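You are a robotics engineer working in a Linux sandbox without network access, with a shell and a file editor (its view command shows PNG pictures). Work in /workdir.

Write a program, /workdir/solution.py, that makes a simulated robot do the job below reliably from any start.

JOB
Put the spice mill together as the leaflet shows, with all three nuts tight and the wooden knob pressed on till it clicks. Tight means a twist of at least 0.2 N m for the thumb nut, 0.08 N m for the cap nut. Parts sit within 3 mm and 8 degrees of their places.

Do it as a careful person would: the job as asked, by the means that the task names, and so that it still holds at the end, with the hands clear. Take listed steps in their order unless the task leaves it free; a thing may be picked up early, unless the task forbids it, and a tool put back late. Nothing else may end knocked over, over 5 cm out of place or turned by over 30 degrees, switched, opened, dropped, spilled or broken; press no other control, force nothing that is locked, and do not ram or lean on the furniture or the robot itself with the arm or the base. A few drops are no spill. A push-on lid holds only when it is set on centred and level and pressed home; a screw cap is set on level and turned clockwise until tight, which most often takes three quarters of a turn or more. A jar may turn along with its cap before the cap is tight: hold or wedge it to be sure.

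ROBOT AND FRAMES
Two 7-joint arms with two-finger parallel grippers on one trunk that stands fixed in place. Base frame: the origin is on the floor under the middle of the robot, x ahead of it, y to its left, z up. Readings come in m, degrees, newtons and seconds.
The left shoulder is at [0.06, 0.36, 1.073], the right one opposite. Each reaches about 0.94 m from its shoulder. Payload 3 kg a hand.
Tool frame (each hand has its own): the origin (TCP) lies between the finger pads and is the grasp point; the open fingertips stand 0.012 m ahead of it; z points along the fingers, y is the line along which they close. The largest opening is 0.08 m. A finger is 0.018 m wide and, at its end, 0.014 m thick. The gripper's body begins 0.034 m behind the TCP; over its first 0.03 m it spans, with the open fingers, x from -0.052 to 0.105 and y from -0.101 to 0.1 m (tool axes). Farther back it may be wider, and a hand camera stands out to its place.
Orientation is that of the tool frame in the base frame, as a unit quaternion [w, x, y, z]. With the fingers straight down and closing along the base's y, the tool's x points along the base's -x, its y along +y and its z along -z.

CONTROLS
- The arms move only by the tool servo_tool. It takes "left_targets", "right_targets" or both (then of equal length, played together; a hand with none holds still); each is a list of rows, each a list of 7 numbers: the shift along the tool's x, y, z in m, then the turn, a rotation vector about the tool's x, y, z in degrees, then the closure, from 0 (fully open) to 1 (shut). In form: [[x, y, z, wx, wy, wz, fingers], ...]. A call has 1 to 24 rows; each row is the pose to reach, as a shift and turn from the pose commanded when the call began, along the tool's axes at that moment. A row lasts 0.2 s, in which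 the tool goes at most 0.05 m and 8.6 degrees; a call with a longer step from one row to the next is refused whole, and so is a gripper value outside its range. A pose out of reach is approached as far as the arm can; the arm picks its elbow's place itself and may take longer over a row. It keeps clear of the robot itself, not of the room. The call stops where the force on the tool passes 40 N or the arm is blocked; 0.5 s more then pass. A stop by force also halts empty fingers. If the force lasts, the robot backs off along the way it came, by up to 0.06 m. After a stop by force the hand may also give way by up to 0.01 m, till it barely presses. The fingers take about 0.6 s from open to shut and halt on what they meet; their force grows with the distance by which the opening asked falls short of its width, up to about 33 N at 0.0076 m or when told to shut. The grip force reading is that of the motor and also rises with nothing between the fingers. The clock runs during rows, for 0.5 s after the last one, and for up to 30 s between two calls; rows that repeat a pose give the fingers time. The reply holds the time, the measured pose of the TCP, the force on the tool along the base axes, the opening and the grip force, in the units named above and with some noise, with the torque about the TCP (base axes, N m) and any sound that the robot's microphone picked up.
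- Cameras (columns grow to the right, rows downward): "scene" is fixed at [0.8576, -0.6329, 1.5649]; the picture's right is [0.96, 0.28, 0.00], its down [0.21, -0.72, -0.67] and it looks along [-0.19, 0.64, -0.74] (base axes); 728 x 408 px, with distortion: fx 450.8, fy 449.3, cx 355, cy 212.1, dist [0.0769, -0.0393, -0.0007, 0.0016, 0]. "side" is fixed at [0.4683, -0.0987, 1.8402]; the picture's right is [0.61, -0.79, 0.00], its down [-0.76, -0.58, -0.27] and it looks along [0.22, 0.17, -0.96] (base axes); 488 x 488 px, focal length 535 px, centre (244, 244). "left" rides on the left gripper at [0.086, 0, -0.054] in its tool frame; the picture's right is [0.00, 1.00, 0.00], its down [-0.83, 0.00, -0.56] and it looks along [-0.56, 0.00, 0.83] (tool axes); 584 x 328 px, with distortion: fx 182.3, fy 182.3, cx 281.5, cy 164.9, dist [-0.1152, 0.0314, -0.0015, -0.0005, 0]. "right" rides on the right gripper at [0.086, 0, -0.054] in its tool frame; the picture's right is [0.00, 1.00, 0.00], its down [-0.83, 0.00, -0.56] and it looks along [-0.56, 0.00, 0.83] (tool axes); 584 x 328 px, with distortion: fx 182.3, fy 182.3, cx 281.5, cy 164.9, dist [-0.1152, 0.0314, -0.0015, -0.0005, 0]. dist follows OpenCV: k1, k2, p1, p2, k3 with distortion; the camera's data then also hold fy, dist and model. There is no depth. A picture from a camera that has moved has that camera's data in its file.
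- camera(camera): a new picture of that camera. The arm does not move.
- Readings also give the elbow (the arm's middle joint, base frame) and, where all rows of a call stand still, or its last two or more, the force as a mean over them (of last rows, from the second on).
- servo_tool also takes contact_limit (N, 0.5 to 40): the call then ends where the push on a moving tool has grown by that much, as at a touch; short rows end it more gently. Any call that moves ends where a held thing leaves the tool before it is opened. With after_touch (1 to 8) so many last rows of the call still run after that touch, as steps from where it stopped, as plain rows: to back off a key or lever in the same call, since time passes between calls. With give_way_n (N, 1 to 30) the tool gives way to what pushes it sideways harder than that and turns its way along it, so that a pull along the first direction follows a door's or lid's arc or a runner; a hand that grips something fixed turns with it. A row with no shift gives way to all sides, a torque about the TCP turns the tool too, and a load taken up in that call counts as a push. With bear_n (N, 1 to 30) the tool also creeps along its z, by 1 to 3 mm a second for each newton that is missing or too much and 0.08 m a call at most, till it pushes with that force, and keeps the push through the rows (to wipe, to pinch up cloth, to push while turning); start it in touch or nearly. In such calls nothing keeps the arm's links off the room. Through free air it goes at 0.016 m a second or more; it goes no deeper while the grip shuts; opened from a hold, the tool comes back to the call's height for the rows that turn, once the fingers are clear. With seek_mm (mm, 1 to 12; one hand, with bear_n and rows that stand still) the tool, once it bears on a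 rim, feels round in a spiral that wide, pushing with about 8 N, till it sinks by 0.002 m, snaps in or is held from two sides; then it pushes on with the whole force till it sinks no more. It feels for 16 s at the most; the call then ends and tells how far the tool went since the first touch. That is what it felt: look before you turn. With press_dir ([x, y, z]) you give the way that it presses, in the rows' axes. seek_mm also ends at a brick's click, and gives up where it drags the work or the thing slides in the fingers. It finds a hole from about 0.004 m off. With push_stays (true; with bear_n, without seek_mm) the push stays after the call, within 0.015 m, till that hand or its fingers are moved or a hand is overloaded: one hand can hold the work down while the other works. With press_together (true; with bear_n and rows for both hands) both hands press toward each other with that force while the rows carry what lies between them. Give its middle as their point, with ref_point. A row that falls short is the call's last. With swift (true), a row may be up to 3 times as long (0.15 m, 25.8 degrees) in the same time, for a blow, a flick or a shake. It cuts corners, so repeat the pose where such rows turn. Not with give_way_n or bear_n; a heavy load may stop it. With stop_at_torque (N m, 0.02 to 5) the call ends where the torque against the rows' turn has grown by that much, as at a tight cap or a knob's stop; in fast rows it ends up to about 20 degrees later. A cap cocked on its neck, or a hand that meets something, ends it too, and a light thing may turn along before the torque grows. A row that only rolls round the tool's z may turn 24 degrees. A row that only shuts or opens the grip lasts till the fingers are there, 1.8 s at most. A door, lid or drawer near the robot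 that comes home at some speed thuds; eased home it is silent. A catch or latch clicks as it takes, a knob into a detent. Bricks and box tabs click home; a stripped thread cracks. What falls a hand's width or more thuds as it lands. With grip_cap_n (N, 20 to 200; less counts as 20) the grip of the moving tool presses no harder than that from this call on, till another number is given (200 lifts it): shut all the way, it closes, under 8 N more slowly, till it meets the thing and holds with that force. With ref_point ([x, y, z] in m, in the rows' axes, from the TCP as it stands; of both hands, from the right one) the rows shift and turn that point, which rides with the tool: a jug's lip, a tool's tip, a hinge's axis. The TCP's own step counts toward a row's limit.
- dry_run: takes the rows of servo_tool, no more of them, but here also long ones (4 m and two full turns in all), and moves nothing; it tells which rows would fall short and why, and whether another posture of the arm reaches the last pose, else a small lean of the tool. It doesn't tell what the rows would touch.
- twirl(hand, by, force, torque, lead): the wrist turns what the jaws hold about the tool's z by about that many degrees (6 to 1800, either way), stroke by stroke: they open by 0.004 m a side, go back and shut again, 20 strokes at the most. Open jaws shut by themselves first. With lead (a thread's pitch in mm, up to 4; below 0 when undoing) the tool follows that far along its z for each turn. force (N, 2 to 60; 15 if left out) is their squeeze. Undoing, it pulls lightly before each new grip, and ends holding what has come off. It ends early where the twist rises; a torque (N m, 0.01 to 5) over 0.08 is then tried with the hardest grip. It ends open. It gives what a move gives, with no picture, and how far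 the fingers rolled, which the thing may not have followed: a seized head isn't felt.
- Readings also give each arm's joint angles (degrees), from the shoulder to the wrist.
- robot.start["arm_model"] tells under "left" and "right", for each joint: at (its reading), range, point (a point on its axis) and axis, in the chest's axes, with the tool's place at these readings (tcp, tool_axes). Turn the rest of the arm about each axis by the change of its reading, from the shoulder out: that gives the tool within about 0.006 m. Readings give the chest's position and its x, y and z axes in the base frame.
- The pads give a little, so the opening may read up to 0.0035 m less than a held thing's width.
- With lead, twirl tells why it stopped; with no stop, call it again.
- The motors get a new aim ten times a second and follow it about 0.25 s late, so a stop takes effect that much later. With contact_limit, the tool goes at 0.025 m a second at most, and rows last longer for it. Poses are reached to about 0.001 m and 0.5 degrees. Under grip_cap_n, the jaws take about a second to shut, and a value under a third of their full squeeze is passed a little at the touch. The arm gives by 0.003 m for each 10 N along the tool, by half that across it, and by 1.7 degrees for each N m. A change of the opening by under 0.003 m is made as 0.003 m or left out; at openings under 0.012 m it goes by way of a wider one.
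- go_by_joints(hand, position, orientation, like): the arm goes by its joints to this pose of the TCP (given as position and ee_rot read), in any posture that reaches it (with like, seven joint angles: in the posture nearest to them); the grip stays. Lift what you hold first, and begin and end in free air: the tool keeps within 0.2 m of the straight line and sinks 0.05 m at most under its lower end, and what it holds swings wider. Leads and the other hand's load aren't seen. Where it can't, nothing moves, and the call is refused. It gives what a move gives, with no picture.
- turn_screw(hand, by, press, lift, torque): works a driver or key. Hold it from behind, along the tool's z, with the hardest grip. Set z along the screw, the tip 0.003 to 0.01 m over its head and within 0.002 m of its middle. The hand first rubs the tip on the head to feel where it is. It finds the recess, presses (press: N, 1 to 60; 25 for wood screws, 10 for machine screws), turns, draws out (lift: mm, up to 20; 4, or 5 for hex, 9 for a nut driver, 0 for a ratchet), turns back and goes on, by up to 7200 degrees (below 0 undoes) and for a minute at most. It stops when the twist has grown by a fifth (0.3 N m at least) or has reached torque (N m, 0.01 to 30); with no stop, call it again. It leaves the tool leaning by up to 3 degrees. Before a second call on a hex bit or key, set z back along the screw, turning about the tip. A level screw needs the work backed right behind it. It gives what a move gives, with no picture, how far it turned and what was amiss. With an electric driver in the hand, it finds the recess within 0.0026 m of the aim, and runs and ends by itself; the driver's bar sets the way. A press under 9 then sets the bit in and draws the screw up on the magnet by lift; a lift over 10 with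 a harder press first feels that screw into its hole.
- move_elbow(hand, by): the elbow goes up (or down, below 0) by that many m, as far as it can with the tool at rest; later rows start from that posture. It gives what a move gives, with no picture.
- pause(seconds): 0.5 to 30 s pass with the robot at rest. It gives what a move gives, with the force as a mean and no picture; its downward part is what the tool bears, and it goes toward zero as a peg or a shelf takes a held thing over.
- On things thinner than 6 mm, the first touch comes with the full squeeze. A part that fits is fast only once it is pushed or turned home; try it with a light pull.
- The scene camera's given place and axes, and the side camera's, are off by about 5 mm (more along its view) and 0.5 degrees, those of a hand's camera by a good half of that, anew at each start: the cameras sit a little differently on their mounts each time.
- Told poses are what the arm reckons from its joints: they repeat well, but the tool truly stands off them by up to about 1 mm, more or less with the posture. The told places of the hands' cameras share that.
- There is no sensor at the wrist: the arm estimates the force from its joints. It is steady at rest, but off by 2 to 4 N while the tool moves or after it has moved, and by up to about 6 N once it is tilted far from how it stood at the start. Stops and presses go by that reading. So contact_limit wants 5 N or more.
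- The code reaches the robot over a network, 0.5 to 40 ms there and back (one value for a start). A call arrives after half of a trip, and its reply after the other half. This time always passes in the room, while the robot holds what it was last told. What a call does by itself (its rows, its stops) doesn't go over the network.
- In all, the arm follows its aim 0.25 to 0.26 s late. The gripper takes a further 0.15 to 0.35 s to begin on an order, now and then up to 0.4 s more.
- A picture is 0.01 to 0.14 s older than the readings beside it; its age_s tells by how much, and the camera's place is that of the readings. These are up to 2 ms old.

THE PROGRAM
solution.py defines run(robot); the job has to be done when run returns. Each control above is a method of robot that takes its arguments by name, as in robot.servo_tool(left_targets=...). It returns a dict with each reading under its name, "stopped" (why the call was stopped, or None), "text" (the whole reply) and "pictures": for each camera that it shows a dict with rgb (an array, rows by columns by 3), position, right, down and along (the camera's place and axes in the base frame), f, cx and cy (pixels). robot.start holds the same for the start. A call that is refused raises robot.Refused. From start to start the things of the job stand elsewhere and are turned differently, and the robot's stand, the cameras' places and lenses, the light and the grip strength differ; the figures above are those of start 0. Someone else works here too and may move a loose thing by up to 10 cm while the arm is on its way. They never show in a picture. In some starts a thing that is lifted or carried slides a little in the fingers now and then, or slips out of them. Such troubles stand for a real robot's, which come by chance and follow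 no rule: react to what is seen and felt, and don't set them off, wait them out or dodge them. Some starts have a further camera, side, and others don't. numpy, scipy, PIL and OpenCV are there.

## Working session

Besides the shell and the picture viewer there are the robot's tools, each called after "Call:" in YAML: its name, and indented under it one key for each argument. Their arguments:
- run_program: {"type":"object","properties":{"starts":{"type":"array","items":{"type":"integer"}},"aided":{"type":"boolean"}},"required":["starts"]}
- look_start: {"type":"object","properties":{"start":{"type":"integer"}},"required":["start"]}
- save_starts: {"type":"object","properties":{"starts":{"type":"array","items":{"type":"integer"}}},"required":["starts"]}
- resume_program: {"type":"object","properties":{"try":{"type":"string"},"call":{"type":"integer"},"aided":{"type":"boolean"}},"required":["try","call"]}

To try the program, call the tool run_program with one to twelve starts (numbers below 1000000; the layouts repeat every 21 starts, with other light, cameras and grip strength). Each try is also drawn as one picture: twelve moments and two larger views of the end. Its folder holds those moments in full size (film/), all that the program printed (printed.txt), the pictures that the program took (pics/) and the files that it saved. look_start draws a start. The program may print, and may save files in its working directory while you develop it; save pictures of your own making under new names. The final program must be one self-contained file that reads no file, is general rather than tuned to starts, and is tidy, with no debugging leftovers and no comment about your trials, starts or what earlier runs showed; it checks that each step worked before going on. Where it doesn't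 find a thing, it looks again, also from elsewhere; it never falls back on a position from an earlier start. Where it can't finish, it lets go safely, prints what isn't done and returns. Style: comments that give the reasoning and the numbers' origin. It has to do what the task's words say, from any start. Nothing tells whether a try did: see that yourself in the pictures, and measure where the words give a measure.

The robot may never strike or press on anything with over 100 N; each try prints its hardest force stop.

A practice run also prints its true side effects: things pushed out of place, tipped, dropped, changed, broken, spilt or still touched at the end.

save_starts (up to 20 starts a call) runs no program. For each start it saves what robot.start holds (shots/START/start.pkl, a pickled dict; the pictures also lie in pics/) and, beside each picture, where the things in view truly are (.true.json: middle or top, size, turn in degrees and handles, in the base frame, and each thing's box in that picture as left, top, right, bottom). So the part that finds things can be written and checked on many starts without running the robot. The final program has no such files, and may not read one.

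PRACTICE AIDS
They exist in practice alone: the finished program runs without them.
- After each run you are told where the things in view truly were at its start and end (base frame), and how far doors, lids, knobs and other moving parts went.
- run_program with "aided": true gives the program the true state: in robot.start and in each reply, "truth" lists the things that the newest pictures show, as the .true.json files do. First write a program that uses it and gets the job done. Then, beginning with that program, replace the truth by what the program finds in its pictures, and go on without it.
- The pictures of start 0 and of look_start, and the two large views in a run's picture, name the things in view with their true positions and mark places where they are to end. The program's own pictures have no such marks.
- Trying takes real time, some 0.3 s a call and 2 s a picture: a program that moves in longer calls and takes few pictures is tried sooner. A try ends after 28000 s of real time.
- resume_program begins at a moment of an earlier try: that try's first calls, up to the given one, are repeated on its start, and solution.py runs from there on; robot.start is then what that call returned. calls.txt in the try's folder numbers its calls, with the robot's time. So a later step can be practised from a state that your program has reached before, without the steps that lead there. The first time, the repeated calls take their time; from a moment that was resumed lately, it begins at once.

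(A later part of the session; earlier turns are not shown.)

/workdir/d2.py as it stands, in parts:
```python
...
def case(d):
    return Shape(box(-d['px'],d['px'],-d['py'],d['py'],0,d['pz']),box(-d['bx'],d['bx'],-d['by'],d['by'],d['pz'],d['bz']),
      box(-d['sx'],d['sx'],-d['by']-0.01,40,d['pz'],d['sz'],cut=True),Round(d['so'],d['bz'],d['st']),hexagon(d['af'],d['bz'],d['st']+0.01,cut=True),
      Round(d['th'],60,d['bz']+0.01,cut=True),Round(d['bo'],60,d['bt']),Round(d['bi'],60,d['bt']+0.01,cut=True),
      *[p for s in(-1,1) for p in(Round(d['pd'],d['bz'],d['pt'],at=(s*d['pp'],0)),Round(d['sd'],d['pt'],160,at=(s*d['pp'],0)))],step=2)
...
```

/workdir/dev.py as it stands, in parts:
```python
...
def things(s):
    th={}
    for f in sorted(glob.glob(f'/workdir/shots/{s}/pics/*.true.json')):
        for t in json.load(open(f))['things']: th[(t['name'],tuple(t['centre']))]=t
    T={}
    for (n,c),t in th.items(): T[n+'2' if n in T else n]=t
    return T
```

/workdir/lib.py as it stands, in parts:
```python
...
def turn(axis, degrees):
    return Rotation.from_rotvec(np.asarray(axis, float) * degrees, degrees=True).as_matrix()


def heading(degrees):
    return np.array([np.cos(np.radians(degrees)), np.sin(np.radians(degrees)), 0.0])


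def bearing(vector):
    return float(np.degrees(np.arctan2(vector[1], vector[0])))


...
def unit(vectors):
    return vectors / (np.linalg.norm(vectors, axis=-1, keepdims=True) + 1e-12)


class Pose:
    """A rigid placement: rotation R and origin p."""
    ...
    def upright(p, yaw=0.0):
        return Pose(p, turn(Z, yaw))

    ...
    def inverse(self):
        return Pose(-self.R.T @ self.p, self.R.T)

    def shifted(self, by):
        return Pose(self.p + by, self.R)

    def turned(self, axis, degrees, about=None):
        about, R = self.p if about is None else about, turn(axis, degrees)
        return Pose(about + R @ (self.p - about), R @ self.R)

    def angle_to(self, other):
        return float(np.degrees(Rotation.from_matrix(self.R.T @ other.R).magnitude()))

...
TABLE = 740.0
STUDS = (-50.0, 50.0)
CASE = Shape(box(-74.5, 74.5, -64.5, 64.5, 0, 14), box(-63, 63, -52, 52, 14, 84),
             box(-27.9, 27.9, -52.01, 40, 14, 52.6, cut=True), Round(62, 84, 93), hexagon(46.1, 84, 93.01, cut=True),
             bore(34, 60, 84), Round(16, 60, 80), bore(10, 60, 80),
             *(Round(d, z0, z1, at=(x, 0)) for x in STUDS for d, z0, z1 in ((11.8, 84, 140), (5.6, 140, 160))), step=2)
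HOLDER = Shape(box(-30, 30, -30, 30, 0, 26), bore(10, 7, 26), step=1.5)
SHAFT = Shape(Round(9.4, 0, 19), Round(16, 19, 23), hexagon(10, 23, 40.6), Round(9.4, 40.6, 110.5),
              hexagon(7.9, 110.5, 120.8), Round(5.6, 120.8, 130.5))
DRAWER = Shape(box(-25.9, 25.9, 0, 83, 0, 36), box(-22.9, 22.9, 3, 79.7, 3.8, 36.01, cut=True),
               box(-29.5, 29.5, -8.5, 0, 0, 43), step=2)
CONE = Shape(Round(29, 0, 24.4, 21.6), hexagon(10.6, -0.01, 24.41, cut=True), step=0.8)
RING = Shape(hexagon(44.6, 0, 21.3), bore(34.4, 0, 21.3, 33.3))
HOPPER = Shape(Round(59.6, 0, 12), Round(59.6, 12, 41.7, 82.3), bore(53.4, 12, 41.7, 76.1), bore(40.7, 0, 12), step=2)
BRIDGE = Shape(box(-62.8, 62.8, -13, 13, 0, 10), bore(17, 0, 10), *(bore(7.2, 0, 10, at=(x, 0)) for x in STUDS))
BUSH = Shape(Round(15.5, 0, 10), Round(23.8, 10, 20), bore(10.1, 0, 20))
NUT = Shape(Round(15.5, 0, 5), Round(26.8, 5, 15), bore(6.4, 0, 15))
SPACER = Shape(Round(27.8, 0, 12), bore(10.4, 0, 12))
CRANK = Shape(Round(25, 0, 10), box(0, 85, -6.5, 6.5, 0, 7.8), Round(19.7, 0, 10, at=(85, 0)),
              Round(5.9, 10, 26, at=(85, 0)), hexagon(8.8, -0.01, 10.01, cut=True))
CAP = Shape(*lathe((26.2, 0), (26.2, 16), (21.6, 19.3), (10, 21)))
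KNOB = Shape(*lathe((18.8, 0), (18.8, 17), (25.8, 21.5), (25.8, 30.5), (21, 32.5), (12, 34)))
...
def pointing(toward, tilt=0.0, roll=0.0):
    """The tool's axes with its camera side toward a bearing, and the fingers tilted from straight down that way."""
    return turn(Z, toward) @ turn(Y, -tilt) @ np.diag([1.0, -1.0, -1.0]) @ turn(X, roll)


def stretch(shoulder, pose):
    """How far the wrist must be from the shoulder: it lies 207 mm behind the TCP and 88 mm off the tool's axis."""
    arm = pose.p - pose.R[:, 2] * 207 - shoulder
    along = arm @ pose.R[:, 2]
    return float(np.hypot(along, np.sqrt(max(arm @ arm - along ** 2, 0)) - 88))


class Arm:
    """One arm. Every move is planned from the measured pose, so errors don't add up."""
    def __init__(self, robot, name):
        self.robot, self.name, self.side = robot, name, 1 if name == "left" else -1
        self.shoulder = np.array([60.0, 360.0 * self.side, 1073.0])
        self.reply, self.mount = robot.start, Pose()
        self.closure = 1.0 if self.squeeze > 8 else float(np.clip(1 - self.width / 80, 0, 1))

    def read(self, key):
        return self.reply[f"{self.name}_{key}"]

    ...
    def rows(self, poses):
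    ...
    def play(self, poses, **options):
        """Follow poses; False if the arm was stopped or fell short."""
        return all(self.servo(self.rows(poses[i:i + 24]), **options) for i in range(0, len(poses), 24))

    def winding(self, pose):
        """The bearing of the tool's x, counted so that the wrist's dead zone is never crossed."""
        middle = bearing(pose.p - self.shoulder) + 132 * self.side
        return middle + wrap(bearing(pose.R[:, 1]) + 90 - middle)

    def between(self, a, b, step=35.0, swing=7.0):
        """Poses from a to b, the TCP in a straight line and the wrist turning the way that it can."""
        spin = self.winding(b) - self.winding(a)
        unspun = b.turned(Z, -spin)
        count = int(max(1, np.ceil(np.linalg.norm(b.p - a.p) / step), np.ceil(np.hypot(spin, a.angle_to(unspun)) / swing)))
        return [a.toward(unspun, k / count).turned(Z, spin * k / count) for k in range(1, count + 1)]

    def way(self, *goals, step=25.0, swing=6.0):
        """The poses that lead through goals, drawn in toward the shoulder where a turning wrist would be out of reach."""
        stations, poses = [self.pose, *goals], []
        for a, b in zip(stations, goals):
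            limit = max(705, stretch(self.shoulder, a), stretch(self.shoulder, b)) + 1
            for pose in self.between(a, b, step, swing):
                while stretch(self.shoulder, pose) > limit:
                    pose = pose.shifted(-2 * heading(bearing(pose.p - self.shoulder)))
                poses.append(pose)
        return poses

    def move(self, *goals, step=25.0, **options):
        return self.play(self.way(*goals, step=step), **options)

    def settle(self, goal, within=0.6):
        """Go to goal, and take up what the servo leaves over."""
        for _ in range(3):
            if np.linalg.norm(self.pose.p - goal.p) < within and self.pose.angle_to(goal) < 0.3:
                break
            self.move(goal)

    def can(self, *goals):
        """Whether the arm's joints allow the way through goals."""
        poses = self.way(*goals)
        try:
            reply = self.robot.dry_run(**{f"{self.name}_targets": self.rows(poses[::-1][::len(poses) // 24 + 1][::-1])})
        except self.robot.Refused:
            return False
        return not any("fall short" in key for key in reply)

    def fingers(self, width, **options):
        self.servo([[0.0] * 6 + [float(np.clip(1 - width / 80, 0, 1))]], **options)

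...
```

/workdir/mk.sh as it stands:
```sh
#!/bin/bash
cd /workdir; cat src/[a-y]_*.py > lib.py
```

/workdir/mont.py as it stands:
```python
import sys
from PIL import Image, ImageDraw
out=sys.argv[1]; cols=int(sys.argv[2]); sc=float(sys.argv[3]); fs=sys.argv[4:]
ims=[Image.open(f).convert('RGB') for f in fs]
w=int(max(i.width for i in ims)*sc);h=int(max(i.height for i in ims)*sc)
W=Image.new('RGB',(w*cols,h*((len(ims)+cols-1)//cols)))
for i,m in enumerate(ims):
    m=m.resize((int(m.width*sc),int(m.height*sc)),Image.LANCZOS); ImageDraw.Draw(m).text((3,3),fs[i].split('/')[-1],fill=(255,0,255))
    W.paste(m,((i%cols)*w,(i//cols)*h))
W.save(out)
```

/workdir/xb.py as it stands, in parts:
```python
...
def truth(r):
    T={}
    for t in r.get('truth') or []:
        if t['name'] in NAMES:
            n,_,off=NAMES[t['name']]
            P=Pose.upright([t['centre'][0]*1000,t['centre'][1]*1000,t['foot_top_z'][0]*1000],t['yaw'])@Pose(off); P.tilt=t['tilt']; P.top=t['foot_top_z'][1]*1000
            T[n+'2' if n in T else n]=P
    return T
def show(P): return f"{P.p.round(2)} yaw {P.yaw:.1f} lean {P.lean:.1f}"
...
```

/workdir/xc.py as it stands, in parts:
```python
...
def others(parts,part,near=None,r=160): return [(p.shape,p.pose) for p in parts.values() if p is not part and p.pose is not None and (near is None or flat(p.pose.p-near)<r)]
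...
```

Call:
resume_program:
  try: "019_start0"
  call: 245
  aided: true

```text
start 0: the program ran to its end; ended at 417 s after 77 calls; force stops 0; side effects: none; picture: runs/020_start0/film.png
truly, at the start (base frame, m): mill case middle [0.765, 0.087, 0.82], turned -102.0 degrees; spice drawer middle [0.656, 0.23, 0.761], turned -90.0 degrees; mill shaft middle [0.779, 0.236, 0.813], turned -80.0 degrees; cone burr middle [0.688, 0.297, 0.752], turned -55.0 degrees; ring burr middle [0.688, 0.372, 0.75], turned -98.0 degrees; brass hopper middle [0.918, 0.339, 0.761], turned -116.0 degrees; iron bridge middle [0.839, -0.101, 0.745], turned -103.0 degrees; bronze bush middle [0.666, -0.091, 0.75], turned -62.0 degrees; spacer ring middle [0.76, -0.121, 0.746], turned -114.0 degrees; crank arm middle [0.63, -0.004, 0.753], turned -90.0 degrees; thumb nut middle [0.715, -0.176, 0.748], turned -83.0 degrees; thumb nut middle [0.772, -0.304, 0.748], turned -67.0 degrees; cap nut middle [0.745, -0.24, 0.751], turned -75.0 degrees; wooden knob middle [0.597, -0.163, 0.757], turned -93.0 degrees; shaft holder middle [0.779, 0.236, 0.753], turned -80.0 degrees
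truly, at the end (base frame, m): mill case middle [0.765, 0.087, 0.82], turned -102.0 degrees; spice drawer middle [0.643, 0.093, 0.767], turned -109.0 degrees; mill shaft middle [0.779, 0.236, 0.813], turned -80.0 degrees; cone burr middle [0.688, 0.297, 0.752], turned -55.0 degrees; ring burr middle [0.688, 0.372, 0.75], turned -98.0 degrees; brass hopper middle [0.918, 0.339, 0.761], turned -116.0 degrees; iron bridge middle [0.765, 0.086, 0.885], turned -102.0 degrees; bronze bush middle [0.765, 0.087, 0.89], turned -90.0 degrees; spacer ring middle [0.76, -0.121, 0.746], turned -114.0 degrees; crank arm middle [0.63, -0.004, 0.753], turned -90.0 degrees; thumb nut middle [0.683, -0.048, 0.753], turned 179.0 degrees; thumb nut middle [0.772, -0.304, 0.748], turned -67.0 degrees; cap nut middle [0.745, -0.24, 0.751], turned -75.0 degrees; wooden knob middle [0.597, -0.163, 0.757], turned -93.0 degrees; mill leaflet middle [1.01, -0.021, 0.873], turned -84.0 degrees; shaft holder middle [0.779, 0.236, 0.753], turned -80.0 degrees
9.4 p=[ 725.5 -134.1  956.9] F=[ 0.8  0.9 -1.9] M=[ 0.11 -0.18 -0.12] w=0.00 g=25.7  
   truth nut [683. -48. 737.] yaw 179.0 lean 0.0 tilt 93 top 770.0 | in case [149.1 -52.1  -3. ] -79
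[shut] t=386.1 p=[ 724.2 -133.3  955.4] F=[ 1.7  0.4 -1.4] M=[ 0.13 -0.16  0.03] w=0.00 g=26.1  
[turn] t=387.8 p=[ 724.9 -134.3  956.3] F=[-0.1  0.   0. ] M=[ 0.17  0.09 -0.05] w=0.00 g=25.6  
[shut] t=392.2 p=[ 724.3 -133.8  955.8] F=[ 0.5 -0.4 -0.2] M=[ 0.44 -0.01  0.05] w=0.00 g=25.3  
[turn] t=393.9 p=[ 724.4 -134.6  955.4] F=[ 1.1  2.  -0.8] M=[ 0.1  -0.02 -0.04] w=0.00 g=25.6  
   truth nut [683. -48. 737.] yaw 179.0 lean 0.0 tilt 93 top 770.0 | in case [149.1 -52.1  -3. ] -79
[shut] t=398.6 p=[ 724.  -134.2  956.2] F=[-0.  -0.8 -2.6] M=[ 0.52 -0.17  0.03] w=0.00 g=26.4  
[turn] t=400.3 p=[ 724.2 -134.4  956.1] F=[ 0.   1.8 -2.5] M=[-0.02 -0.03 -0.06] w=0.00 g=25.5  
[shut] t=406.9 p=[ 724.2 -133.9  956. ] F=[ 1.1 -0.5 -2.8] M=[ 0.34 -0.16  0.03] w=0.00 g=25.7  
[turn] t=408.6 p=[ 724.5 -134.8  957. ] F=[ 0.7  0.3 -2.5] M=[ 0.17 -0.05 -0.14] w=0.00 g=25.8  
   truth nut [683. -48. 737.] yaw 179.0 lean 0.0 tilt 93 top 770.0 | in case [149.1 -52.1  -3. ] -79
[shut] t=414.4 p=[ 723.9 -134.2  955.4] F=[ 0.6  0.2 -0.4] M=[ 0.37  0.08 -0.18] w=0.00 g=25.6  
[turn] t=416.4 p=[ 723.9 -131.7  956.2] F=[2.3 2.6 0.5] M=[ 0.04  0.24 -0.22] w=0.00 g=25.5  the torque grew by the amount asked; the commande 
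   truth nut [683. -48. 737.] yaw 179.0 lean 0.0 tilt 93 top 770.0 | in case [149.1 -52.1  -3. ] -79
[still] t=417.5 p=[ 724.6 -134.4  955.8] F=[1.1 2.  0.6] M=[ 0.18  0.04 -0.09] w=0.00 g=25.8  
t: 417.5
left_position: [0.4009, 0.45, 1.1017]
left_ee_rot: [0.0, 0.954, -0.001, 0.3]
left_wrist_force: [0.9, -0.3, 1.4]
left_mean force: [0.92, -0.3, 1.22]
left_moment: [0.11, 0.36, -0.38]
left_gripper_width: 0.0079
left_grasp_force: 0.0
left_joint angles: [-145.5, 83.0, 128.9, 166.2, -66.0, 60.1, -152.4]
left_elbow: [-0.1569, 0.587, 1.1629]
right_position: [0.7246, -0.1344, 0.9558]
right_ee_rot: [-0.012, 0.957, 0.058, 0.284]
right_wrist_force: [0.6, 1.6, 0.4]
right_mean force: [1.09, 1.95, 0.63]
right_moment: [0.18, 0.04, -0.09]
right_gripper_width: 0.0
right_grasp_force: 25.8
right_joint angles: [20.6, 24.9, -3.8, 113.8, -28.0, 10.1, -143.1]
right_elbow: [0.256, -0.2921, 1.3249]
right joints allow a turn about the tool's z of: [330.0, -80.0]
chest position: [-0.0002, -0.0001, 1.073]
chest axes: [[1.0, 0.0, 0.0], [0.0, 1.0, 0.0], [0.0, 0.0, 1.0]]
stops so far: 1, the hardest at 40 N
```

```bash
cd /workdir && head -20 runs/020_start0/printed.txt; sed -n '225,262p' runs/020_start0/calls.txt | tr '\n' ';'
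```

```text
[turn] t=328.6 p=[ 723.9 -134.6  956.8] F=[ 0.6  1.5 -1.6] M=[ 0.05 -0.09  0.01] w=0.00 g=23.2  
   truth nut [683. -48. 737.] yaw 179.0 lean 0.0 tilt 93 top 770.0 | in case [149.1 -52.1  -3. ] -79
[shut] t=335.3 p=[ 724.6 -134.2  956. ] F=[ 1.  -0.7 -2. ] M=[ 0.44 -0.05  0.2 ] w=0.00 g=25.9  
[turn] t=337.0 p=[ 723.6 -135.5  956.7] F=[ 1.5  1.6 -2.3] M=[ 0.13  0.09 -0.16] w=0.00 g=25.6  
[shut] t=343.8 p=[ 724.6 -133.6  955.5] F=[ 1.9  0.6 -0.8] M=[ 0.18 -0.03  0.05] w=0.00 g=25.6  
[turn] t=346.3 p=[ 724.5 -134.3  955.1] F=[ 1.9  0.1 -1.2] M=[0.2  0.11 0.02] w=0.00 g=25.7  
   truth nut [683. -48. 737.] yaw 179.0 lean 0.0 tilt 93 top 770.0 | in case [149.1 -52.1  -3. ] -79
[shut] t=353.9 p=[ 723.8 -133.2  955.8] F=[ 0.5  0.8 -2.5] M=[ 0.2  -0.14 -0.13] w=0.00 g=25.5  
[turn] t=355.6 p=[ 725.6 -134.4  956.1] F=[ 1.1  0.  -0.9] M=[ 0.3   0.05 -0.13] w=0.00 g=25.3  
[shut] t=360.9 p=[ 723.9 -134.2  955.5] F=[ 1.2  0.1 -2.4] M=[ 0.39 -0.12 -0.02] w=0.00 g=25.6  
[turn] t=362.9 p=[ 724.6 -134.4  955.8] F=[ 0.4 -0.2 -2.5] M=[ 0.18 -0.14 -0.01] w=0.00 g=25.5  
   truth nut [683. -48. 737.] yaw 179.0 lean 0.0 tilt 93 top 770.0 | in case [149.1 -52.1  -3. ] -79
[shut] t=369.6 p=[ 724.1 -133.6  955.3] F=[ 2.  -0.2  0. ] M=[0.26 0.14 0.32] w=0.00 g=25.9  
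[turn] t=371.3 p=[ 725.1 -134.2  955.8] F=[ 0.9  1.6 -0.8] M=[-0.03  0.14 -0.2 ] w=0.00 g=25.8  
[shut] t=377.7 p=[ 724.2 -133.2  955.8] F=[ 1.  -0.8 -1.4] M=[ 0.48 -0.08  0.08] w=0.00 g=25.3  
[turn] t=379.4 p=[ 725.5 -134.1  956.9] F=[ 0.8  0.9 -1.9] M=[ 0.11 -0.18 -0.12] w=0.00 g=25.7  
   truth nut [683. -48. 737.] yaw 179.0 lean 0.0 tilt 93 top 770.0 | in case [149.1 -52.1  -3. ] -79
[shut] t=386.1 p=[ 724.2 -133.3  955.4] F=[ 1.7  0.4 -1.4] M=[ 0.13 -0.16  0.03] w=0.00 g=26.1  
[turn] t=387.8 p=[ 724.9 -134.3  956.3] F=[-0.1  0.   0. ] M=[ 0.17  0.09 -0.05] w=0.00 g=25.6  
[shut] t=392.2 p=[ 724.3 -133.8  955.8] F=[ 0.5 -0.4 -0.2] M=[ 0.44 -0.01  0.05] w=0.00 g=25.3  
225 307.0 s servo_tool;226 307.0 s camera;227 308.6 s servo_tool;228 309.5 s servo_tool;229 310.4 s servo_tool;230 313.1 s servo_tool;231 313.8 s servo_tool;232 314.5 s servo_tool;233 315.2 s servo_tool;234 315.2 s camera;235 316.2 s servo_tool;236 316.9 s servo_tool;237 317.6 s servo_tool;238 319.3 s servo_tool;239 320.4 s servo_tool;240 321.8 s servo_tool;241 322.9 s servo_tool;242 324.2 s servo_tool;243 325.3 s servo_tool;244 326.6 s servo_tool;245 327.7 s servo_tool;246 328.6 s servo_tool;247 328.6 s camera;248 329.9 s servo_tool;249 332.1 s servo_tool;250 332.8 s servo_tool;251 333.5 s servo_tool;252 334.2 s servo_tool;253 335.3 s servo_tool;254 337.0 s servo_tool;255 338.1 s servo_tool;256 340.4 s servo_tool;257 341.1 s servo_tool;258 341.8 s servo_tool;259 342.5 s servo_tool;260 343.8 s servo_tool;261 346.3 s servo_tool;262 346.3 s camera;
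```

View /workdir/runs/020_start0/film.png

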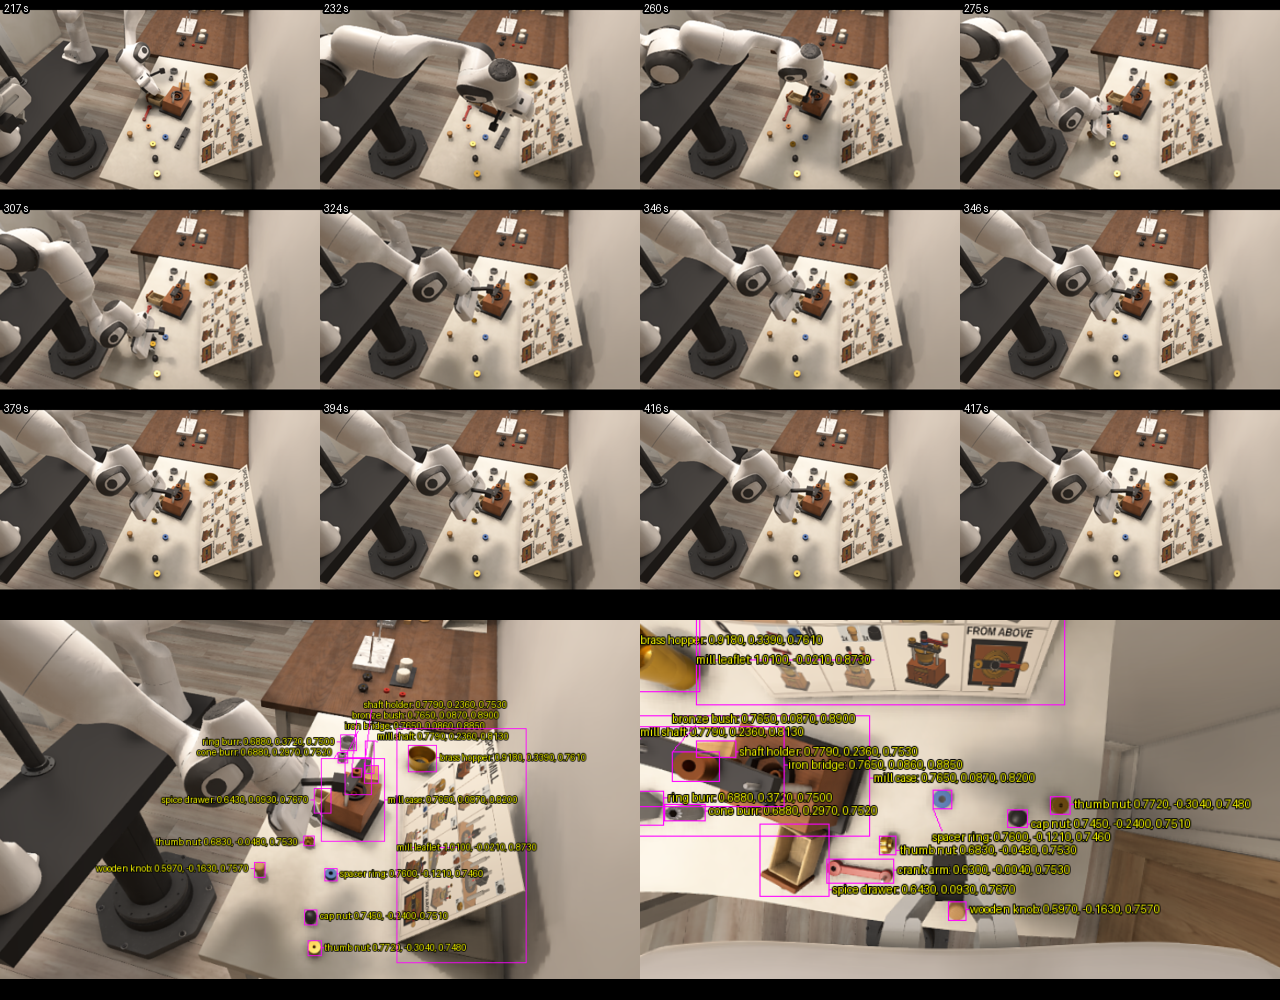

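```bash
cd /workdir && python - <<'E'
import dev,pickle,numpy as np
for s in range(24):
    T=dev.things(s); st=pickle.load(open(f'shots/{s}/start.pkl','rb'))
    l=T.get('mill leaflet'); print(s, l and (l['centre'],l['size'],l['yaw'],l['tilt'],l['foot_top_z']), list(st['pictures']), [k for k in T if k not in('mill case','spice drawer','mill shaft','cone burr','ring burr','brass hopper','iron bridge','bronze bush','spacer ring','crank arm','thumb nut','thumb nut2','cap nut','wooden knob','shaft holder','mill leaflet')], st['left_position'],st['right_position'])
print(st['arm_model']['right'])
E
python mont.py tmp/m.png 3 0.75 shots/{1,2,4,7,13,14}/pics/000_scene.png
```

```text
0 None ['scene', 'right', 'left', 'side'] [] [0.6391, 0.257, 1.0662] [0.4833, -0.176, 1.0903]
1 None ['scene', 'right', 'left', 'side'] [] [0.5192, 0.2443, 1.0832] [0.5704, -0.245, 1.1022]
2 None ['scene', 'right', 'left', 'side'] [] [0.5254, 0.1661, 1.1083] [0.4936, -0.215, 1.1054]
3 None ['scene', 'right', 'left', 'side'] [] [0.526, 0.1866, 1.092] [0.4943, -0.1832, 1.0288]
4 None ['scene', 'right', 'left', 'side'] [] [0.5817, 0.1974, 1.0435] [0.5062, -0.2832, 1.076]
5 None ['scene', 'right', 'left', 'side'] [] [0.5872, 0.2021, 1.0396] [0.5382, -0.2792, 1.1193]
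6 None ['scene', 'right', 'left', 'side'] [] [0.5741, 0.308, 1.0843] [0.486, -0.216, 1.0552]
7 None ['scene', 'right', 'left', 'side'] [] [0.5066, 0.2394, 1.0884] [0.5152, -0.1932, 1.057]
8 None ['scene', 'right', 'left', 'side'] [] [0.5761, 0.3057, 1.0125] [0.5484, -0.2033, 1.0619]
9 None ['scene', 'right', 'left', 'side'] [] [0.5644, 0.2803, 1.0295] [0.5115, -0.291, 1.0698]
10 None ['scene', 'right', 'left', 'side'] [] [0.5899, 0.2281, 1.0938] [0.6199, -0.2914, 1.0289]
11 None ['scene', 'right', 'left', 'side'] [] [0.6569, 0.2097, 1.0725] [0.62, -0.301, 1.0775]
12 None ['scene', 'right', 'left', 'side'] [] [0.5367, 0.2388, 1.1019] [0.5124, -0.197, 1.0919]
13 None ['scene', 'right', 'left', 'side'] [] [0.6415, 0.2754, 1.1028] [0.6157, -0.2629, 1.0975]
14 None ['scene', 'right', 'left', 'side'] [] [0.6349, 0.1986, 1.0676] [0.5025, -0.2087, 1.0599]
15 None ['scene', 'right', 'left', 'side'] [] [0.4754, 0.2064, 1.076] [0.5731, -0.2002, 1.0766]
16 None ['scene', 'right', 'left', 'side'] [] [0.5869, 0.2608, 1.1085] [0.6247, -0.2681, 1.0551]
17 None ['scene', 'right', 'left', 'side'] [] [0.5673, 0.1846, 1.1124] [0.5598, -0.2214, 1.0506]
18 None ['scene', 'right', 'left', 'side'] [] [0.5271, 0.2059, 1.0901] [0.5552, -0.2816, 1.113]
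19 None ['scene', 'right', 'left', 'side'] [] [0.5898, 0.2415, 1.0658] [0.5532, -0.2861, 1.0468]
20 None ['scene', 'right', 'left', 'side'] [] [0.5484, 0.1892, 1.1134] [0.5926, -0.2953, 1.0323]
21 None ['scene', 'right', 'left', 'side'] [] [0.5224, 0.2989, 1.025] [0.5452, -0.2102, 1.0553]
22 None ['scene', 'right', 'left', 'side'] [] [0.5308, 0.2065, 1.0296] [0.496, -0.1673, 1.0462]
23 None ['scene', 'right', 'left', 'side'] [] [0.5572, 0.2624, 1.0153] [0.5932, -0.273, 1.1001]
{'at': [4.33, -2.51, 4.84, 117.18, 0.27, 65.26, 9.05], 'range': [[-164.0, 164.0], [-99.0, 99.0], [-164.0, 164.0], [6.0, 174.0], [-164.0, 164.0], [-33.0, 179.0], [-209.0, 119.0]], 'point': [[0.06, -0.36, 0.0], [0.06, -0.36, 0.0], [0.0462, -0.361, 0.3157], [0.1276, -0.3479, 0.3193], [0.5061, -0.2871, 0.2339], [0.5061, -0.2871, 0.2339], [0.5931, -0.2732, 0.127]], 'axis': [[0.0, 0.0, 1.0], [-0.0755, 0.9971, 0.0], [-0.0437, -0.0033, 0.999], [-0.1593, 0.9872, -0.0037], [0.8973, 0.1432, -0.4175], [-0.1574, 0.9875, 0.0005], [0.0009, 0.0007, -1.0]], 'slides': [False, False, False, False, False, False, False], 'tcp': [0.5932, -0.2731, 0.027], 'tool_axes': [[-1.0, -0.0001, -0.0009], [-0.0001, 1.0, 0.0007], [0.0009, 0.0007, -1.0]]}
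```

View /workdir/tmp/m.png

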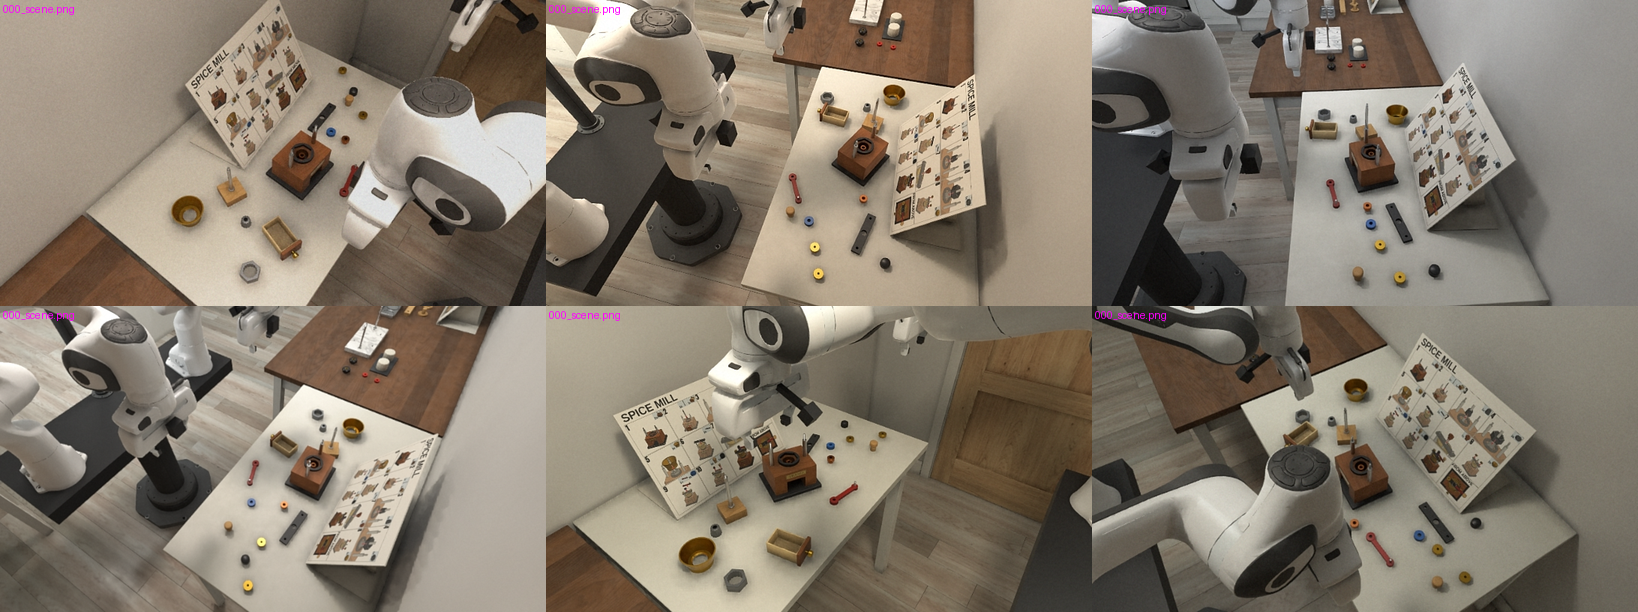

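```bash
cd /workdir && python - <<'E'
import pickle,json,glob
st=pickle.load(open('shots/0/start.pkl','rb')); print(st['arm_model']['left']['range']); print(st.keys()); print({k:v for k,v in st['pictures']['left'].items() if k!='rgb'})
for f in glob.glob('runs/020_start0/pics/*.true.json')+glob.glob('runs/019_start0/pics/*.true.json'):
    for t in json.load(open(f))['things']:
        if 'leaf' in t['name']: print(f,t); raise SystemExit
E
ls runs/019_start0/pics | head; grep -h "sound\|heard\|click\|thud" -r runs/*/printed.txt | head -5
```

```text
[[-164.0, 164.0], [-99.0, 99.0], [-164.0, 164.0], [6.0, 174.0], [-164.0, 164.0], [-33.0, 179.0], [-209.0, 119.0]]
dict_keys(['stopped', 'text', 't', 'left_position', 'left_ee_rot', 'left_wrist_force', 'left_moment', 'left_gripper_width', 'left_grasp_force', 'left_joint angles', 'left_elbow', 'right_position', 'right_ee_rot', 'right_wrist_force', 'right_moment', 'right_gripper_width', 'right_grasp_force', 'right_joint angles', 'right_elbow', 'chest position', 'chest axes', 'pictures', 'arm_model'])
{'position': array([0.5527, 0.2572, 1.1204]), 'right': array([ 0.e+00,  1.e+00, -8.e-04]), 'down': array([8.271e-01, 4.000e-04, 5.621e-01]), 'along': array([ 5.621e-01, -6.000e-04, -8.271e-01]), 'f': 182.3, 'cx': 281.5, 'cy': 164.9, 'fy': 182.3, 'dist': array([-0.1152,  0.0314, -0.0015, -0.0005,  0.    ]), 'model': 'radial', 'age_s': 0.038}
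192_side.json
192_side.png
193_scene.json
193_scene.png
197_right.json
197_right.png
200_right.json
200_right.png
212_right.json
212_right.png
```

```bash
cd /workdir && cp -r src src_v1 && python - <<'E'
s=open('src/d_arm.py').read()
a=s.index("    def can(self, *goals):"); b=s.index("    def fingers(")
s=s[:a]+'''    def can(self, *goals):
        """Whether the arm's joints allow the way through goals."""
        stations = [self.pose, *goals]
        poses = [pose for a, b in zip(stations, goals) for pose in self.drawn_in(a, b, step=250, swing=50)]
        try:
            reply = self.robot.dry_run(**{f"{self.name}_targets": self.rows(poses[:24])})
        except self.robot.Refused:
            return False
        return not any("fall short" in key for key in reply)

'''+s[b:]
a=s.index("    def way(self"); b=s.index("    def move(")
s=s[:a]+'''    def drawn_in(self, a, b, step=25.0, swing=6.0):
        """The poses between a and b, drawn in toward the shoulder where a turning wrist would be out of reach."""
        limit = max(705, stretch(self.shoulder, a), stretch(self.shoulder, b)) + 1
        poses = []
        for pose in self.between(a, b, step, swing):
            while stretch(self.shoulder, pose) > limit:
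                pose = pose.shifted(-2 * heading(bearing(pose.p - self.shoulder)))
            poses.append(pose)
        return poses

'''+s[b:]
s=s.replace("        return self.play(self.way(*goals, step=step), **options)","        legs = zip([self.pose, *goals], goals)\n        return self.play([pose for a, b in legs for pose in self.drawn_in(a, b, step)], **options)")
s=s.replace('''        for _ in range(3):
            if np.linalg.norm(self.pose.p - goal.p) < within and self.pose.angle_to(goal) < 0.3:
                break
            self.move(goal)''','''        for _ in range(3):
            if np.linalg.norm(self.pose.p - goal.p) < within and self.pose.angle_to(goal) < 0.3:
                break
            if not self.move(goal, step=5, contact_limit=10):
                break''')
s=s.replace("        self.reply, self.mount = robot.start, Pose()\n","        self.reply, self.mount = robot.start, Pose()\n        self.load, self.held = None, None  # the part in the fingers, and its pose in the tool's axes\n")
open('src/d_arm.py','w').write(s)
E
cat > src/e_plan.py <<'E'


class Hold:
    """A way to hold a part: the tool's pose in the part's axes, the part's width there, and the turns
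    about the part's own axis at which the same hold can be taken. cost ranks it among the others."""

    def __init__(self, tool, width, turns, cost):
        self.tool, self.width, self.turns, self.cost = tool, width, turns, cost


ALL_ROUND = range(0, 360, 10)


def pinches(width, point, tilts, turns=ALL_ROUND, toward=0, cost=0.0):
    """Holds with upright pads and the TCP at point. The first tilt is the best."""
    return [Hold(Pose(point, pointing(toward, tilt)), width, turns, cost + abs(tilt - tilts[0]) / 15) for tilt in tilts]


class Part:
    """period is the turn after which the part looks the same (10 stands for a round one), seat its place in the
    case's axes, and entry how far over that place it begins to go over the shaft or a stud."""

    def __init__(self, name, shape, period, seat=None, entry=0, holds=()):
        self.name, self.shape, self.period, self.entry, self.holds = name, shape, period, entry, holds
        self.seat = None if seat is None else Pose(seat)
        self.pose, self.seated = None, False


def make_parts():
    # At a tilt of 35 degrees the hand's camera looks straight down, past the held part onto its seat.
    # A tilted fingertip's lowest corner lies 15 mm under the TCP; the heights keep it 1.5 mm or more over the table
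    # and over what lies round the seat. Cone and ring go 80 mm down the shaft, which passes the palm at 42 degrees.
    tilts, along_bar = (35, 45, 25, 15), (10, 0, 20, 30, 40, -10, -20)
    # The hopper is wider than the jaws, so they take its wall, which leans by 21 degrees, at the rim.
    rim = [Hold(Pose([-38.5, 0, 38.9], turn(Y, -21) @ pointing(side, 38)), 4.0, ALL_ROUND, 0) for side in (-90, 90)]
    bar = [hold for x in (-28, 0, 28) for hold in pinches(26, (x, 0, 16.7), along_bar, (0, 180))]
    hub = pinches(25, (0, 0, 16.7), along_bar, (-20, -10, 0, 10, 20, 160, 170, 180, 190, 200))
    pin = [hold for toward in range(0, 360, 30) for hold in pinches(5.9, (85, 0, 27), (35, 45), [0], toward)]
    nut = pinches(26.8, (0, 0, 19), (*tilts, 0))
    parts = [Part("case", CASE, 360), Part("holder", HOLDER, 90),
             Part("drawer", DRAWER, 360, (0, -52, 14), 0, pinches(59, (0, -4.5, 30), (45, 35), [0], 90)),
             Part("shaft", SHAFT, 60, (0, 0, 60.5), 20, pinches(9.4, (0, 0, 100), tilts)),
             Part("cone", CONE, 60, (0, 0, 84), 108, pinches(24, (-6, 0, 26.5), (42, 50), range(0, 360, 5))),
             Part("ring", RING, 60, (0, 0, 84), 108, pinches(44.6, (0, -6, 26), (42, 50), range(0, 360, 60), 90)),
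             Part("hopper", HOPPER, 10, (0, 0, 97), 95, rim),
             Part("bridge", BRIDGE, 180, (0, 0, 140), 52, bar),
             Part("bush", BUSH, 10, (0, 0, 140), 52, pinches(23.4, (0, 0, 26.5), tilts)),
             Part("thumb nut", NUT, 10, (STUDS[0], 0, 150), 10, nut),
             Part("second thumb nut", NUT, 10, (STUDS[1], 0, 150), 10, nut),
             Part("spacer", SPACER, 10, (0, 0, 160), 32, pinches(27.8, (0, 0, 17), tilts)),
             Part("crank", CRANK, 360, (0, 0, 172), 20, hub),
             Part("cap nut", CAP, 10, (0, 0, 182), 10, pinches(26.2, (0, 0, 19), (*tilts, 0))),
             Part("knob", KNOB, 10, (85, 0, 182), 16, pinches(25.8, (0, 0, 33), tilts))]
    parts = {part.name: part for part in parts}
    parts["crank"].spare_holds = pin
    return parts


def hand_boxes(opening):
    """The hand as boxes (lowest and highest corner) in the tool's axes; the fingertips come first."""
    half = opening / 2
    fingers = [((-x, half, z0), (x, half + y, z1)) for x, y, z0, z1 in
               ((9, 14, -9, 12), (9.5, 17.5, -14, -9), (10, 21.5, -19, -14), (11, 26, -36, -19))]
    boxes = [box for low, high in fingers for box in ((low, high), ((low[0], -high[1], low[2]), (high[0], -low[1], high[2])))]
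    return np.array(boxes + [((-17, -101, -70), (17, 101, -34)), ((-32, -103, -110), (32, 103, -70)),  # palm
                             ((-53, -35, -95), (-17, 35, -44)),  # the housing opposite the camera
                             ((17, -16, -80), (80, 16, -65)), ((78, -14, -80), (106, 14, -46)),  # camera
                             ((-50, -50, -260), (50, 50, -110))], float)  # wrist


def gap(pose, boxes, cloud, within=25.0):
    """The least distance, up to within, between boxes that stand at pose and the points of cloud."""
    points = pose.inverse()(cloud)
    points = points[((points > boxes[:, 0].min(0) - within) & (points < boxes[:, 1].max(0) + within)).all(1)]
    for low, high in boxes if len(points) else ():
        outside = np.maximum(np.maximum(low - points, points - high), 0)
        within = min(within, float(np.sqrt(np.einsum("ij,ij->i", outside, outside).min())))
    return within


def room(arm, tool, opening, cloud, way=Z, lifts=(0, 8, 20, 40, 70, 110)):
    """The least gap between the hand and the points of cloud or the table, as it comes to tool from along way."""
    boxes = hand_boxes(opening)
    corners = np.stack([np.where(corner, boxes[2:, 1], boxes[2:, 0]) for corner in itertools.product((0, 1), repeat=3)])
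    cloud = cloud[np.hypot(*(cloud - tool.p)[:, :2].T) < 330]
    # The wrist's joints fill a ball of 75 mm that stands off the tool's axis toward the shoulder.
    back = arm.shoulder - tool.p
    wrist = tool.p - tool.R[:, 2] * 207 + 88 * unit(back - tool.R[:, 2] * (back @ tool.R[:, 2]))
    ball = np.linalg.norm(cloud - wrist, axis=1).min(initial=500.0) - 75
    return min(tool(corners)[..., 2].min() - TABLE, ball, *(gap(tool.shifted(way * lift), boxes, cloud, 10) for lift in lifts))


def strain(arm, tool):
    """How ill a pose suits the arm; infinite where it is out of reach or near the wrist's dead zone."""
    length = max(stretch(arm.shoulder, tool.shifted(Z * lift)) for lift in (0, 60))
    twist = (arm.winding(tool) - bearing(tool.p - arm.shoulder)) * arm.side
    if length > 714 or not -35 < twist < 290:
        return np.inf
    return max(length - 690, 0) / 10 + abs(twist - 10) / 60


def effort(arm, tool, opening, cloud, way=Z, wanted=7.0):
    """The cost of bringing the hand to tool: its strain, and each millimetre of room that is lacking."""
    cost = strain(arm, tool)
    if cost < np.inf:
        free = room(arm, tool, opening, cloud, way)
        cost += max(wanted - free, 0) if free > 1.2 else np.inf
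    return cost


class Plan:
    """One move of a part: the arm, the tool's pose in the part's axes, the jaws' width and where the part goes."""

    def __init__(self, cost, arm, grip, width, goal):
        self.cost, self.arm, self.grip, self.width, self.goal = cost, arm, grip, width, goal


def opening_for(width):
    return min(80.0, width + 16)


def grips(arms, part, pose, cloud, holds):
    """The holds that can be taken on part at pose, as {(arm, hold): {turn: cost}}."""
    cloud = np.vstack([cloud, pose(part.shape.skin)])
    found = {(arm, hold): {angle: effort(arm, pose @ Pose.upright((0, 0, 0), angle) @ hold.tool, opening_for(hold.width), cloud)
                           for angle in hold.turns} for arm in arms for hold in holds}
    found = {key: {angle: cost for angle, cost in costs.items() if cost < np.inf} for key, costs in found.items()}
    return {key: costs for key, costs in found.items() if costs}


def plans(part, takes, goal, cloud, way=Z):
    """The moves that bring part from one of the grips in takes to goal, or to a pose that looks like it; best first."""
    found = []
    for (arm, hold), costs in takes.items():
        placing = {}
        for (angle, cost), spin in itertools.product(costs.items(), range(0, 360, part.period)):
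            total = (angle + spin) % 360
            if total not in placing:
                placing[total] = effort(arm, goal @ Pose.upright((0, 0, 0), total) @ hold.tool, hold.width + 5, cloud, way, 5.0)
            if placing[total] < np.inf:
                found.append((cost + placing[total] + hold.cost, arm, hold, angle, spin))
    found.sort(key=lambda option: option[0])
    return [Plan(cost, arm, Pose.upright((0, 0, 0), angle) @ hold.tool, hold.width, goal.turned(Z, spin))
            for cost, arm, hold, angle, spin in found[:200]]
E
./mk.sh
cat > tplan.py <<'E'
exec(open('lib.py').read()+open('xb.py').read())
import dev,time,sys
LONG=dict(nut='thumb nut',nut2='second thumb nut',cap='cap nut')
class Rb: pass
ORDER=['drawer','shaft','cone','ring','hopper','bridge','bush','thumb nut','second thumb nut','spacer','crank','cap nut','knob']
def setup(s):
    rb=Rb(); rb.start=pickle.load(open(f'shots/{s}/start.pkl','rb')); arms=[Arm(rb,'left'),Arm(rb,'right')]
    TT=dict(dev.things(s+21) if s<3 else {}); TT.update(dev.things(s)); parts=make_parts()
    for n,p in truth({'truth':list(TT.values())}).items(): parts[LONG.get(n,n)].pose=Pose.upright(p.p,p.yaw)
    return arms,parts
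def cloud(parts,*but): return np.vstack([p.pose(p.shape.skin) for p in parts.values() if p.pose is not None and p not in but])
if __name__=='__main__':
  for s in range(21):
    arms,parts=setup(s); case=parts['case'].pose; print('layout',s,show(case),[n for n,p in parts.items() if p.pose is None])
    for n in ORDER:
        p=parts[n]; S=case@p.seat
        if p.pose is not None:
            t=time.time(); C=cloud(parts,p); tk=grips(arms,p,p.pose,C,p.holds)
            o=plans(p,tk,S.shifted(-S.R[:,1]*14),C,-S.R[:,1]) if n=='drawer' else plans(p,tk,S,C)
            if not o: print('   ',n,'NO PLAN' if tk else 'NO GRIP',show(p.pose))
            elif o[0].cost>9: q=o[0]; print(f"    {n} cost {q.cost:.1f} {q.arm.name} tilt {180-q.grip.lean:.0f} wind {q.arm.winding(p.pose@q.grip):.0f} {q.arm.winding(q.goal@q.grip):.0f} t={time.time()-t:.1f}")
        p.pose=S
E
time python tplan.py
```

```text
layout 0 [765.  87. 740.] yaw -102.0 lean 0.0 []
    hopper NO GRIP [918. 339. 740.] yaw -116.0 lean 0.0
    bridge cost 9.5 right tilt 20 wind -103 -102 t=0.0
layout 1 [764.  73. 740.] yaw -93.0 lean 0.0 []
    hopper NO GRIP [914. 366. 740.] yaw -108.0 lean 0.0
    crank NO PLAN [626.99  61.23 740.  ] yaw -79.0 lean 0.0
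layout 2 [784.  86. 740.] yaw -116.0 lean 0.0 []
    hopper NO GRIP [850. 395. 740.] yaw -74.0 lean 0.0
    thumb nut NO PLAN [ 711. -240.  740.] yaw -96.0 lean 0.0
layout 3 [743.  70. 740.] yaw -105.0 lean 0.0 ['holder']
    hopper NO GRIP [844. 392. 740.] yaw -109.0 lean 0.0
    bridge NO GRIP [ 881. -144.  740.] yaw -89.0 lean 0.0
layout 4 [781.  46. 740.] yaw -77.0 lean 0.0 []
    hopper NO GRIP [904. 304. 740.] yaw -94.0 lean 0.0
    bridge NO GRIP [ 837. -152.  740.] yaw -76.0 lean 0.0
    crank NO GRIP [652.99   3.23 740.  ] yaw -79.0 lean 0.0
layout 5 [753.  57. 740.] yaw -62.0 lean 0.0 []
    hopper NO GRIP [923. 300. 740.] yaw -82.0 lean 0.0
    bridge NO PLAN [ 824. -135.  740.] yaw -97.0 lean 0.0
layout 6 [777.  89. 740.] yaw -90.0 lean 0.0 []
    hopper NO GRIP [900. 318. 740.] yaw -89.0 lean 0.0
    bridge NO GRIP [ 857. -100.  740.] yaw -103.0 lean 0.0
layout 7 [804.  91. 740.] yaw -88.0 lean 0.0 ['holder']
    hopper NO GRIP [841. 363. 740.] yaw -89.0 lean 0.0
    bridge NO GRIP [ 848. -106.  740.] yaw -94.0 lean 0.0
layout 8 [751.  73. 740.] yaw -98.0 lean 0.0 []
    hopper NO GRIP [880. 366. 740.] yaw -111.0 lean 0.0
layout 9 [755.  69. 740.] yaw -78.0 lean 0.0 []
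    hopper NO GRIP [873. 372. 740.] yaw -53.0 lean 0.0
    bridge cost 10.2 right tilt 20 wind -89 -78 t=0.2
layout 10 [785.  53. 740.] yaw -77.0 lean 0.0 []
    hopper NO GRIP [856. 352. 740.] yaw -80.0 lean 0.0
    bridge NO PLAN [ 832. -150.  740.] yaw -91.0 lean 0.0
layout 11 [795.  34. 740.] yaw -101.0 lean 0.0 []
    hopper NO GRIP [899. 317. 740.] yaw -88.0 lean 0.0
layout 12 [758.  96. 740.] yaw -81.0 lean 0.0 []
    hopper NO GRIP [837. 358. 740.] yaw -87.0 lean 0.0
    bridge NO PLAN [ 829. -134.  740.] yaw -96.0 lean 0.0
layout 13 [792.  60. 740.] yaw -117.0 lean 0.0 []
    hopper NO GRIP [777. 404. 740.] yaw -88.0 lean 0.0
    bridge NO GRIP [ 855. -119.  740.] yaw -75.0 lean 0.0
    thumb nut NO PLAN [ 762. -226.  740.] yaw -96.0 lean 0.0
layout 14 [737.  49. 740.] yaw -94.0 lean 0.0 []
    hopper NO GRIP [901. 356. 740.] yaw -54.0 lean 0.0
    bridge cost 10.2 right tilt 20 wind -91 -94 t=0.0
layout 15 [779.  80. 740.] yaw -55.0 lean 0.0 ['holder']
    hopper NO GRIP [924. 368. 740.] yaw -78.0 lean 0.0
    bridge NO PLAN [ 817. -114.  740.] yaw -96.0 lean 0.0
layout 16 [790.  61. 740.] yaw -60.0 lean 0.0 []
    hopper NO GRIP [860. 390. 740.] yaw -82.0 lean 0.0
    bridge NO GRIP [ 848. -149.  740.] yaw -83.0 lean 0.0
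layout 17 [792.  78. 740.] yaw -104.0 lean 0.0 []
    hopper NO GRIP [895. 376. 740.] yaw -109.0 lean 0.0
    bridge cost 11.8 right tilt 20 wind -92 -104 t=0.0
layout 18 [796.  84. 740.] yaw -96.0 lean 0.0 []
    hopper NO GRIP [929. 363. 740.] yaw -74.0 lean 0.0
    bridge NO GRIP [ 851. -103.  740.] yaw -91.0 lean 0.0
layout 19 [793.  77. 740.] yaw -60.0 lean 0.0 []
    cone cost 9.1 left tilt 42 wind 253 35 t=0.5
    hopper NO GRIP [939. 329. 740.] yaw -64.0 lean 0.0
    bridge NO PLAN [ 830. -116.  740.] yaw -97.0 lean 0.0
layout 20 [774.  83. 740.] yaw -100.0 lean 0.0 []
    hopper NO GRIP [938. 359. 740.] yaw -109.0 lean 0.0
    bridge NO GRIP [ 831. -149.  740.] yaw -70.0 lean 0.0
real	3m0.071s
user	2m58.942s
sys	0m0.153s
```

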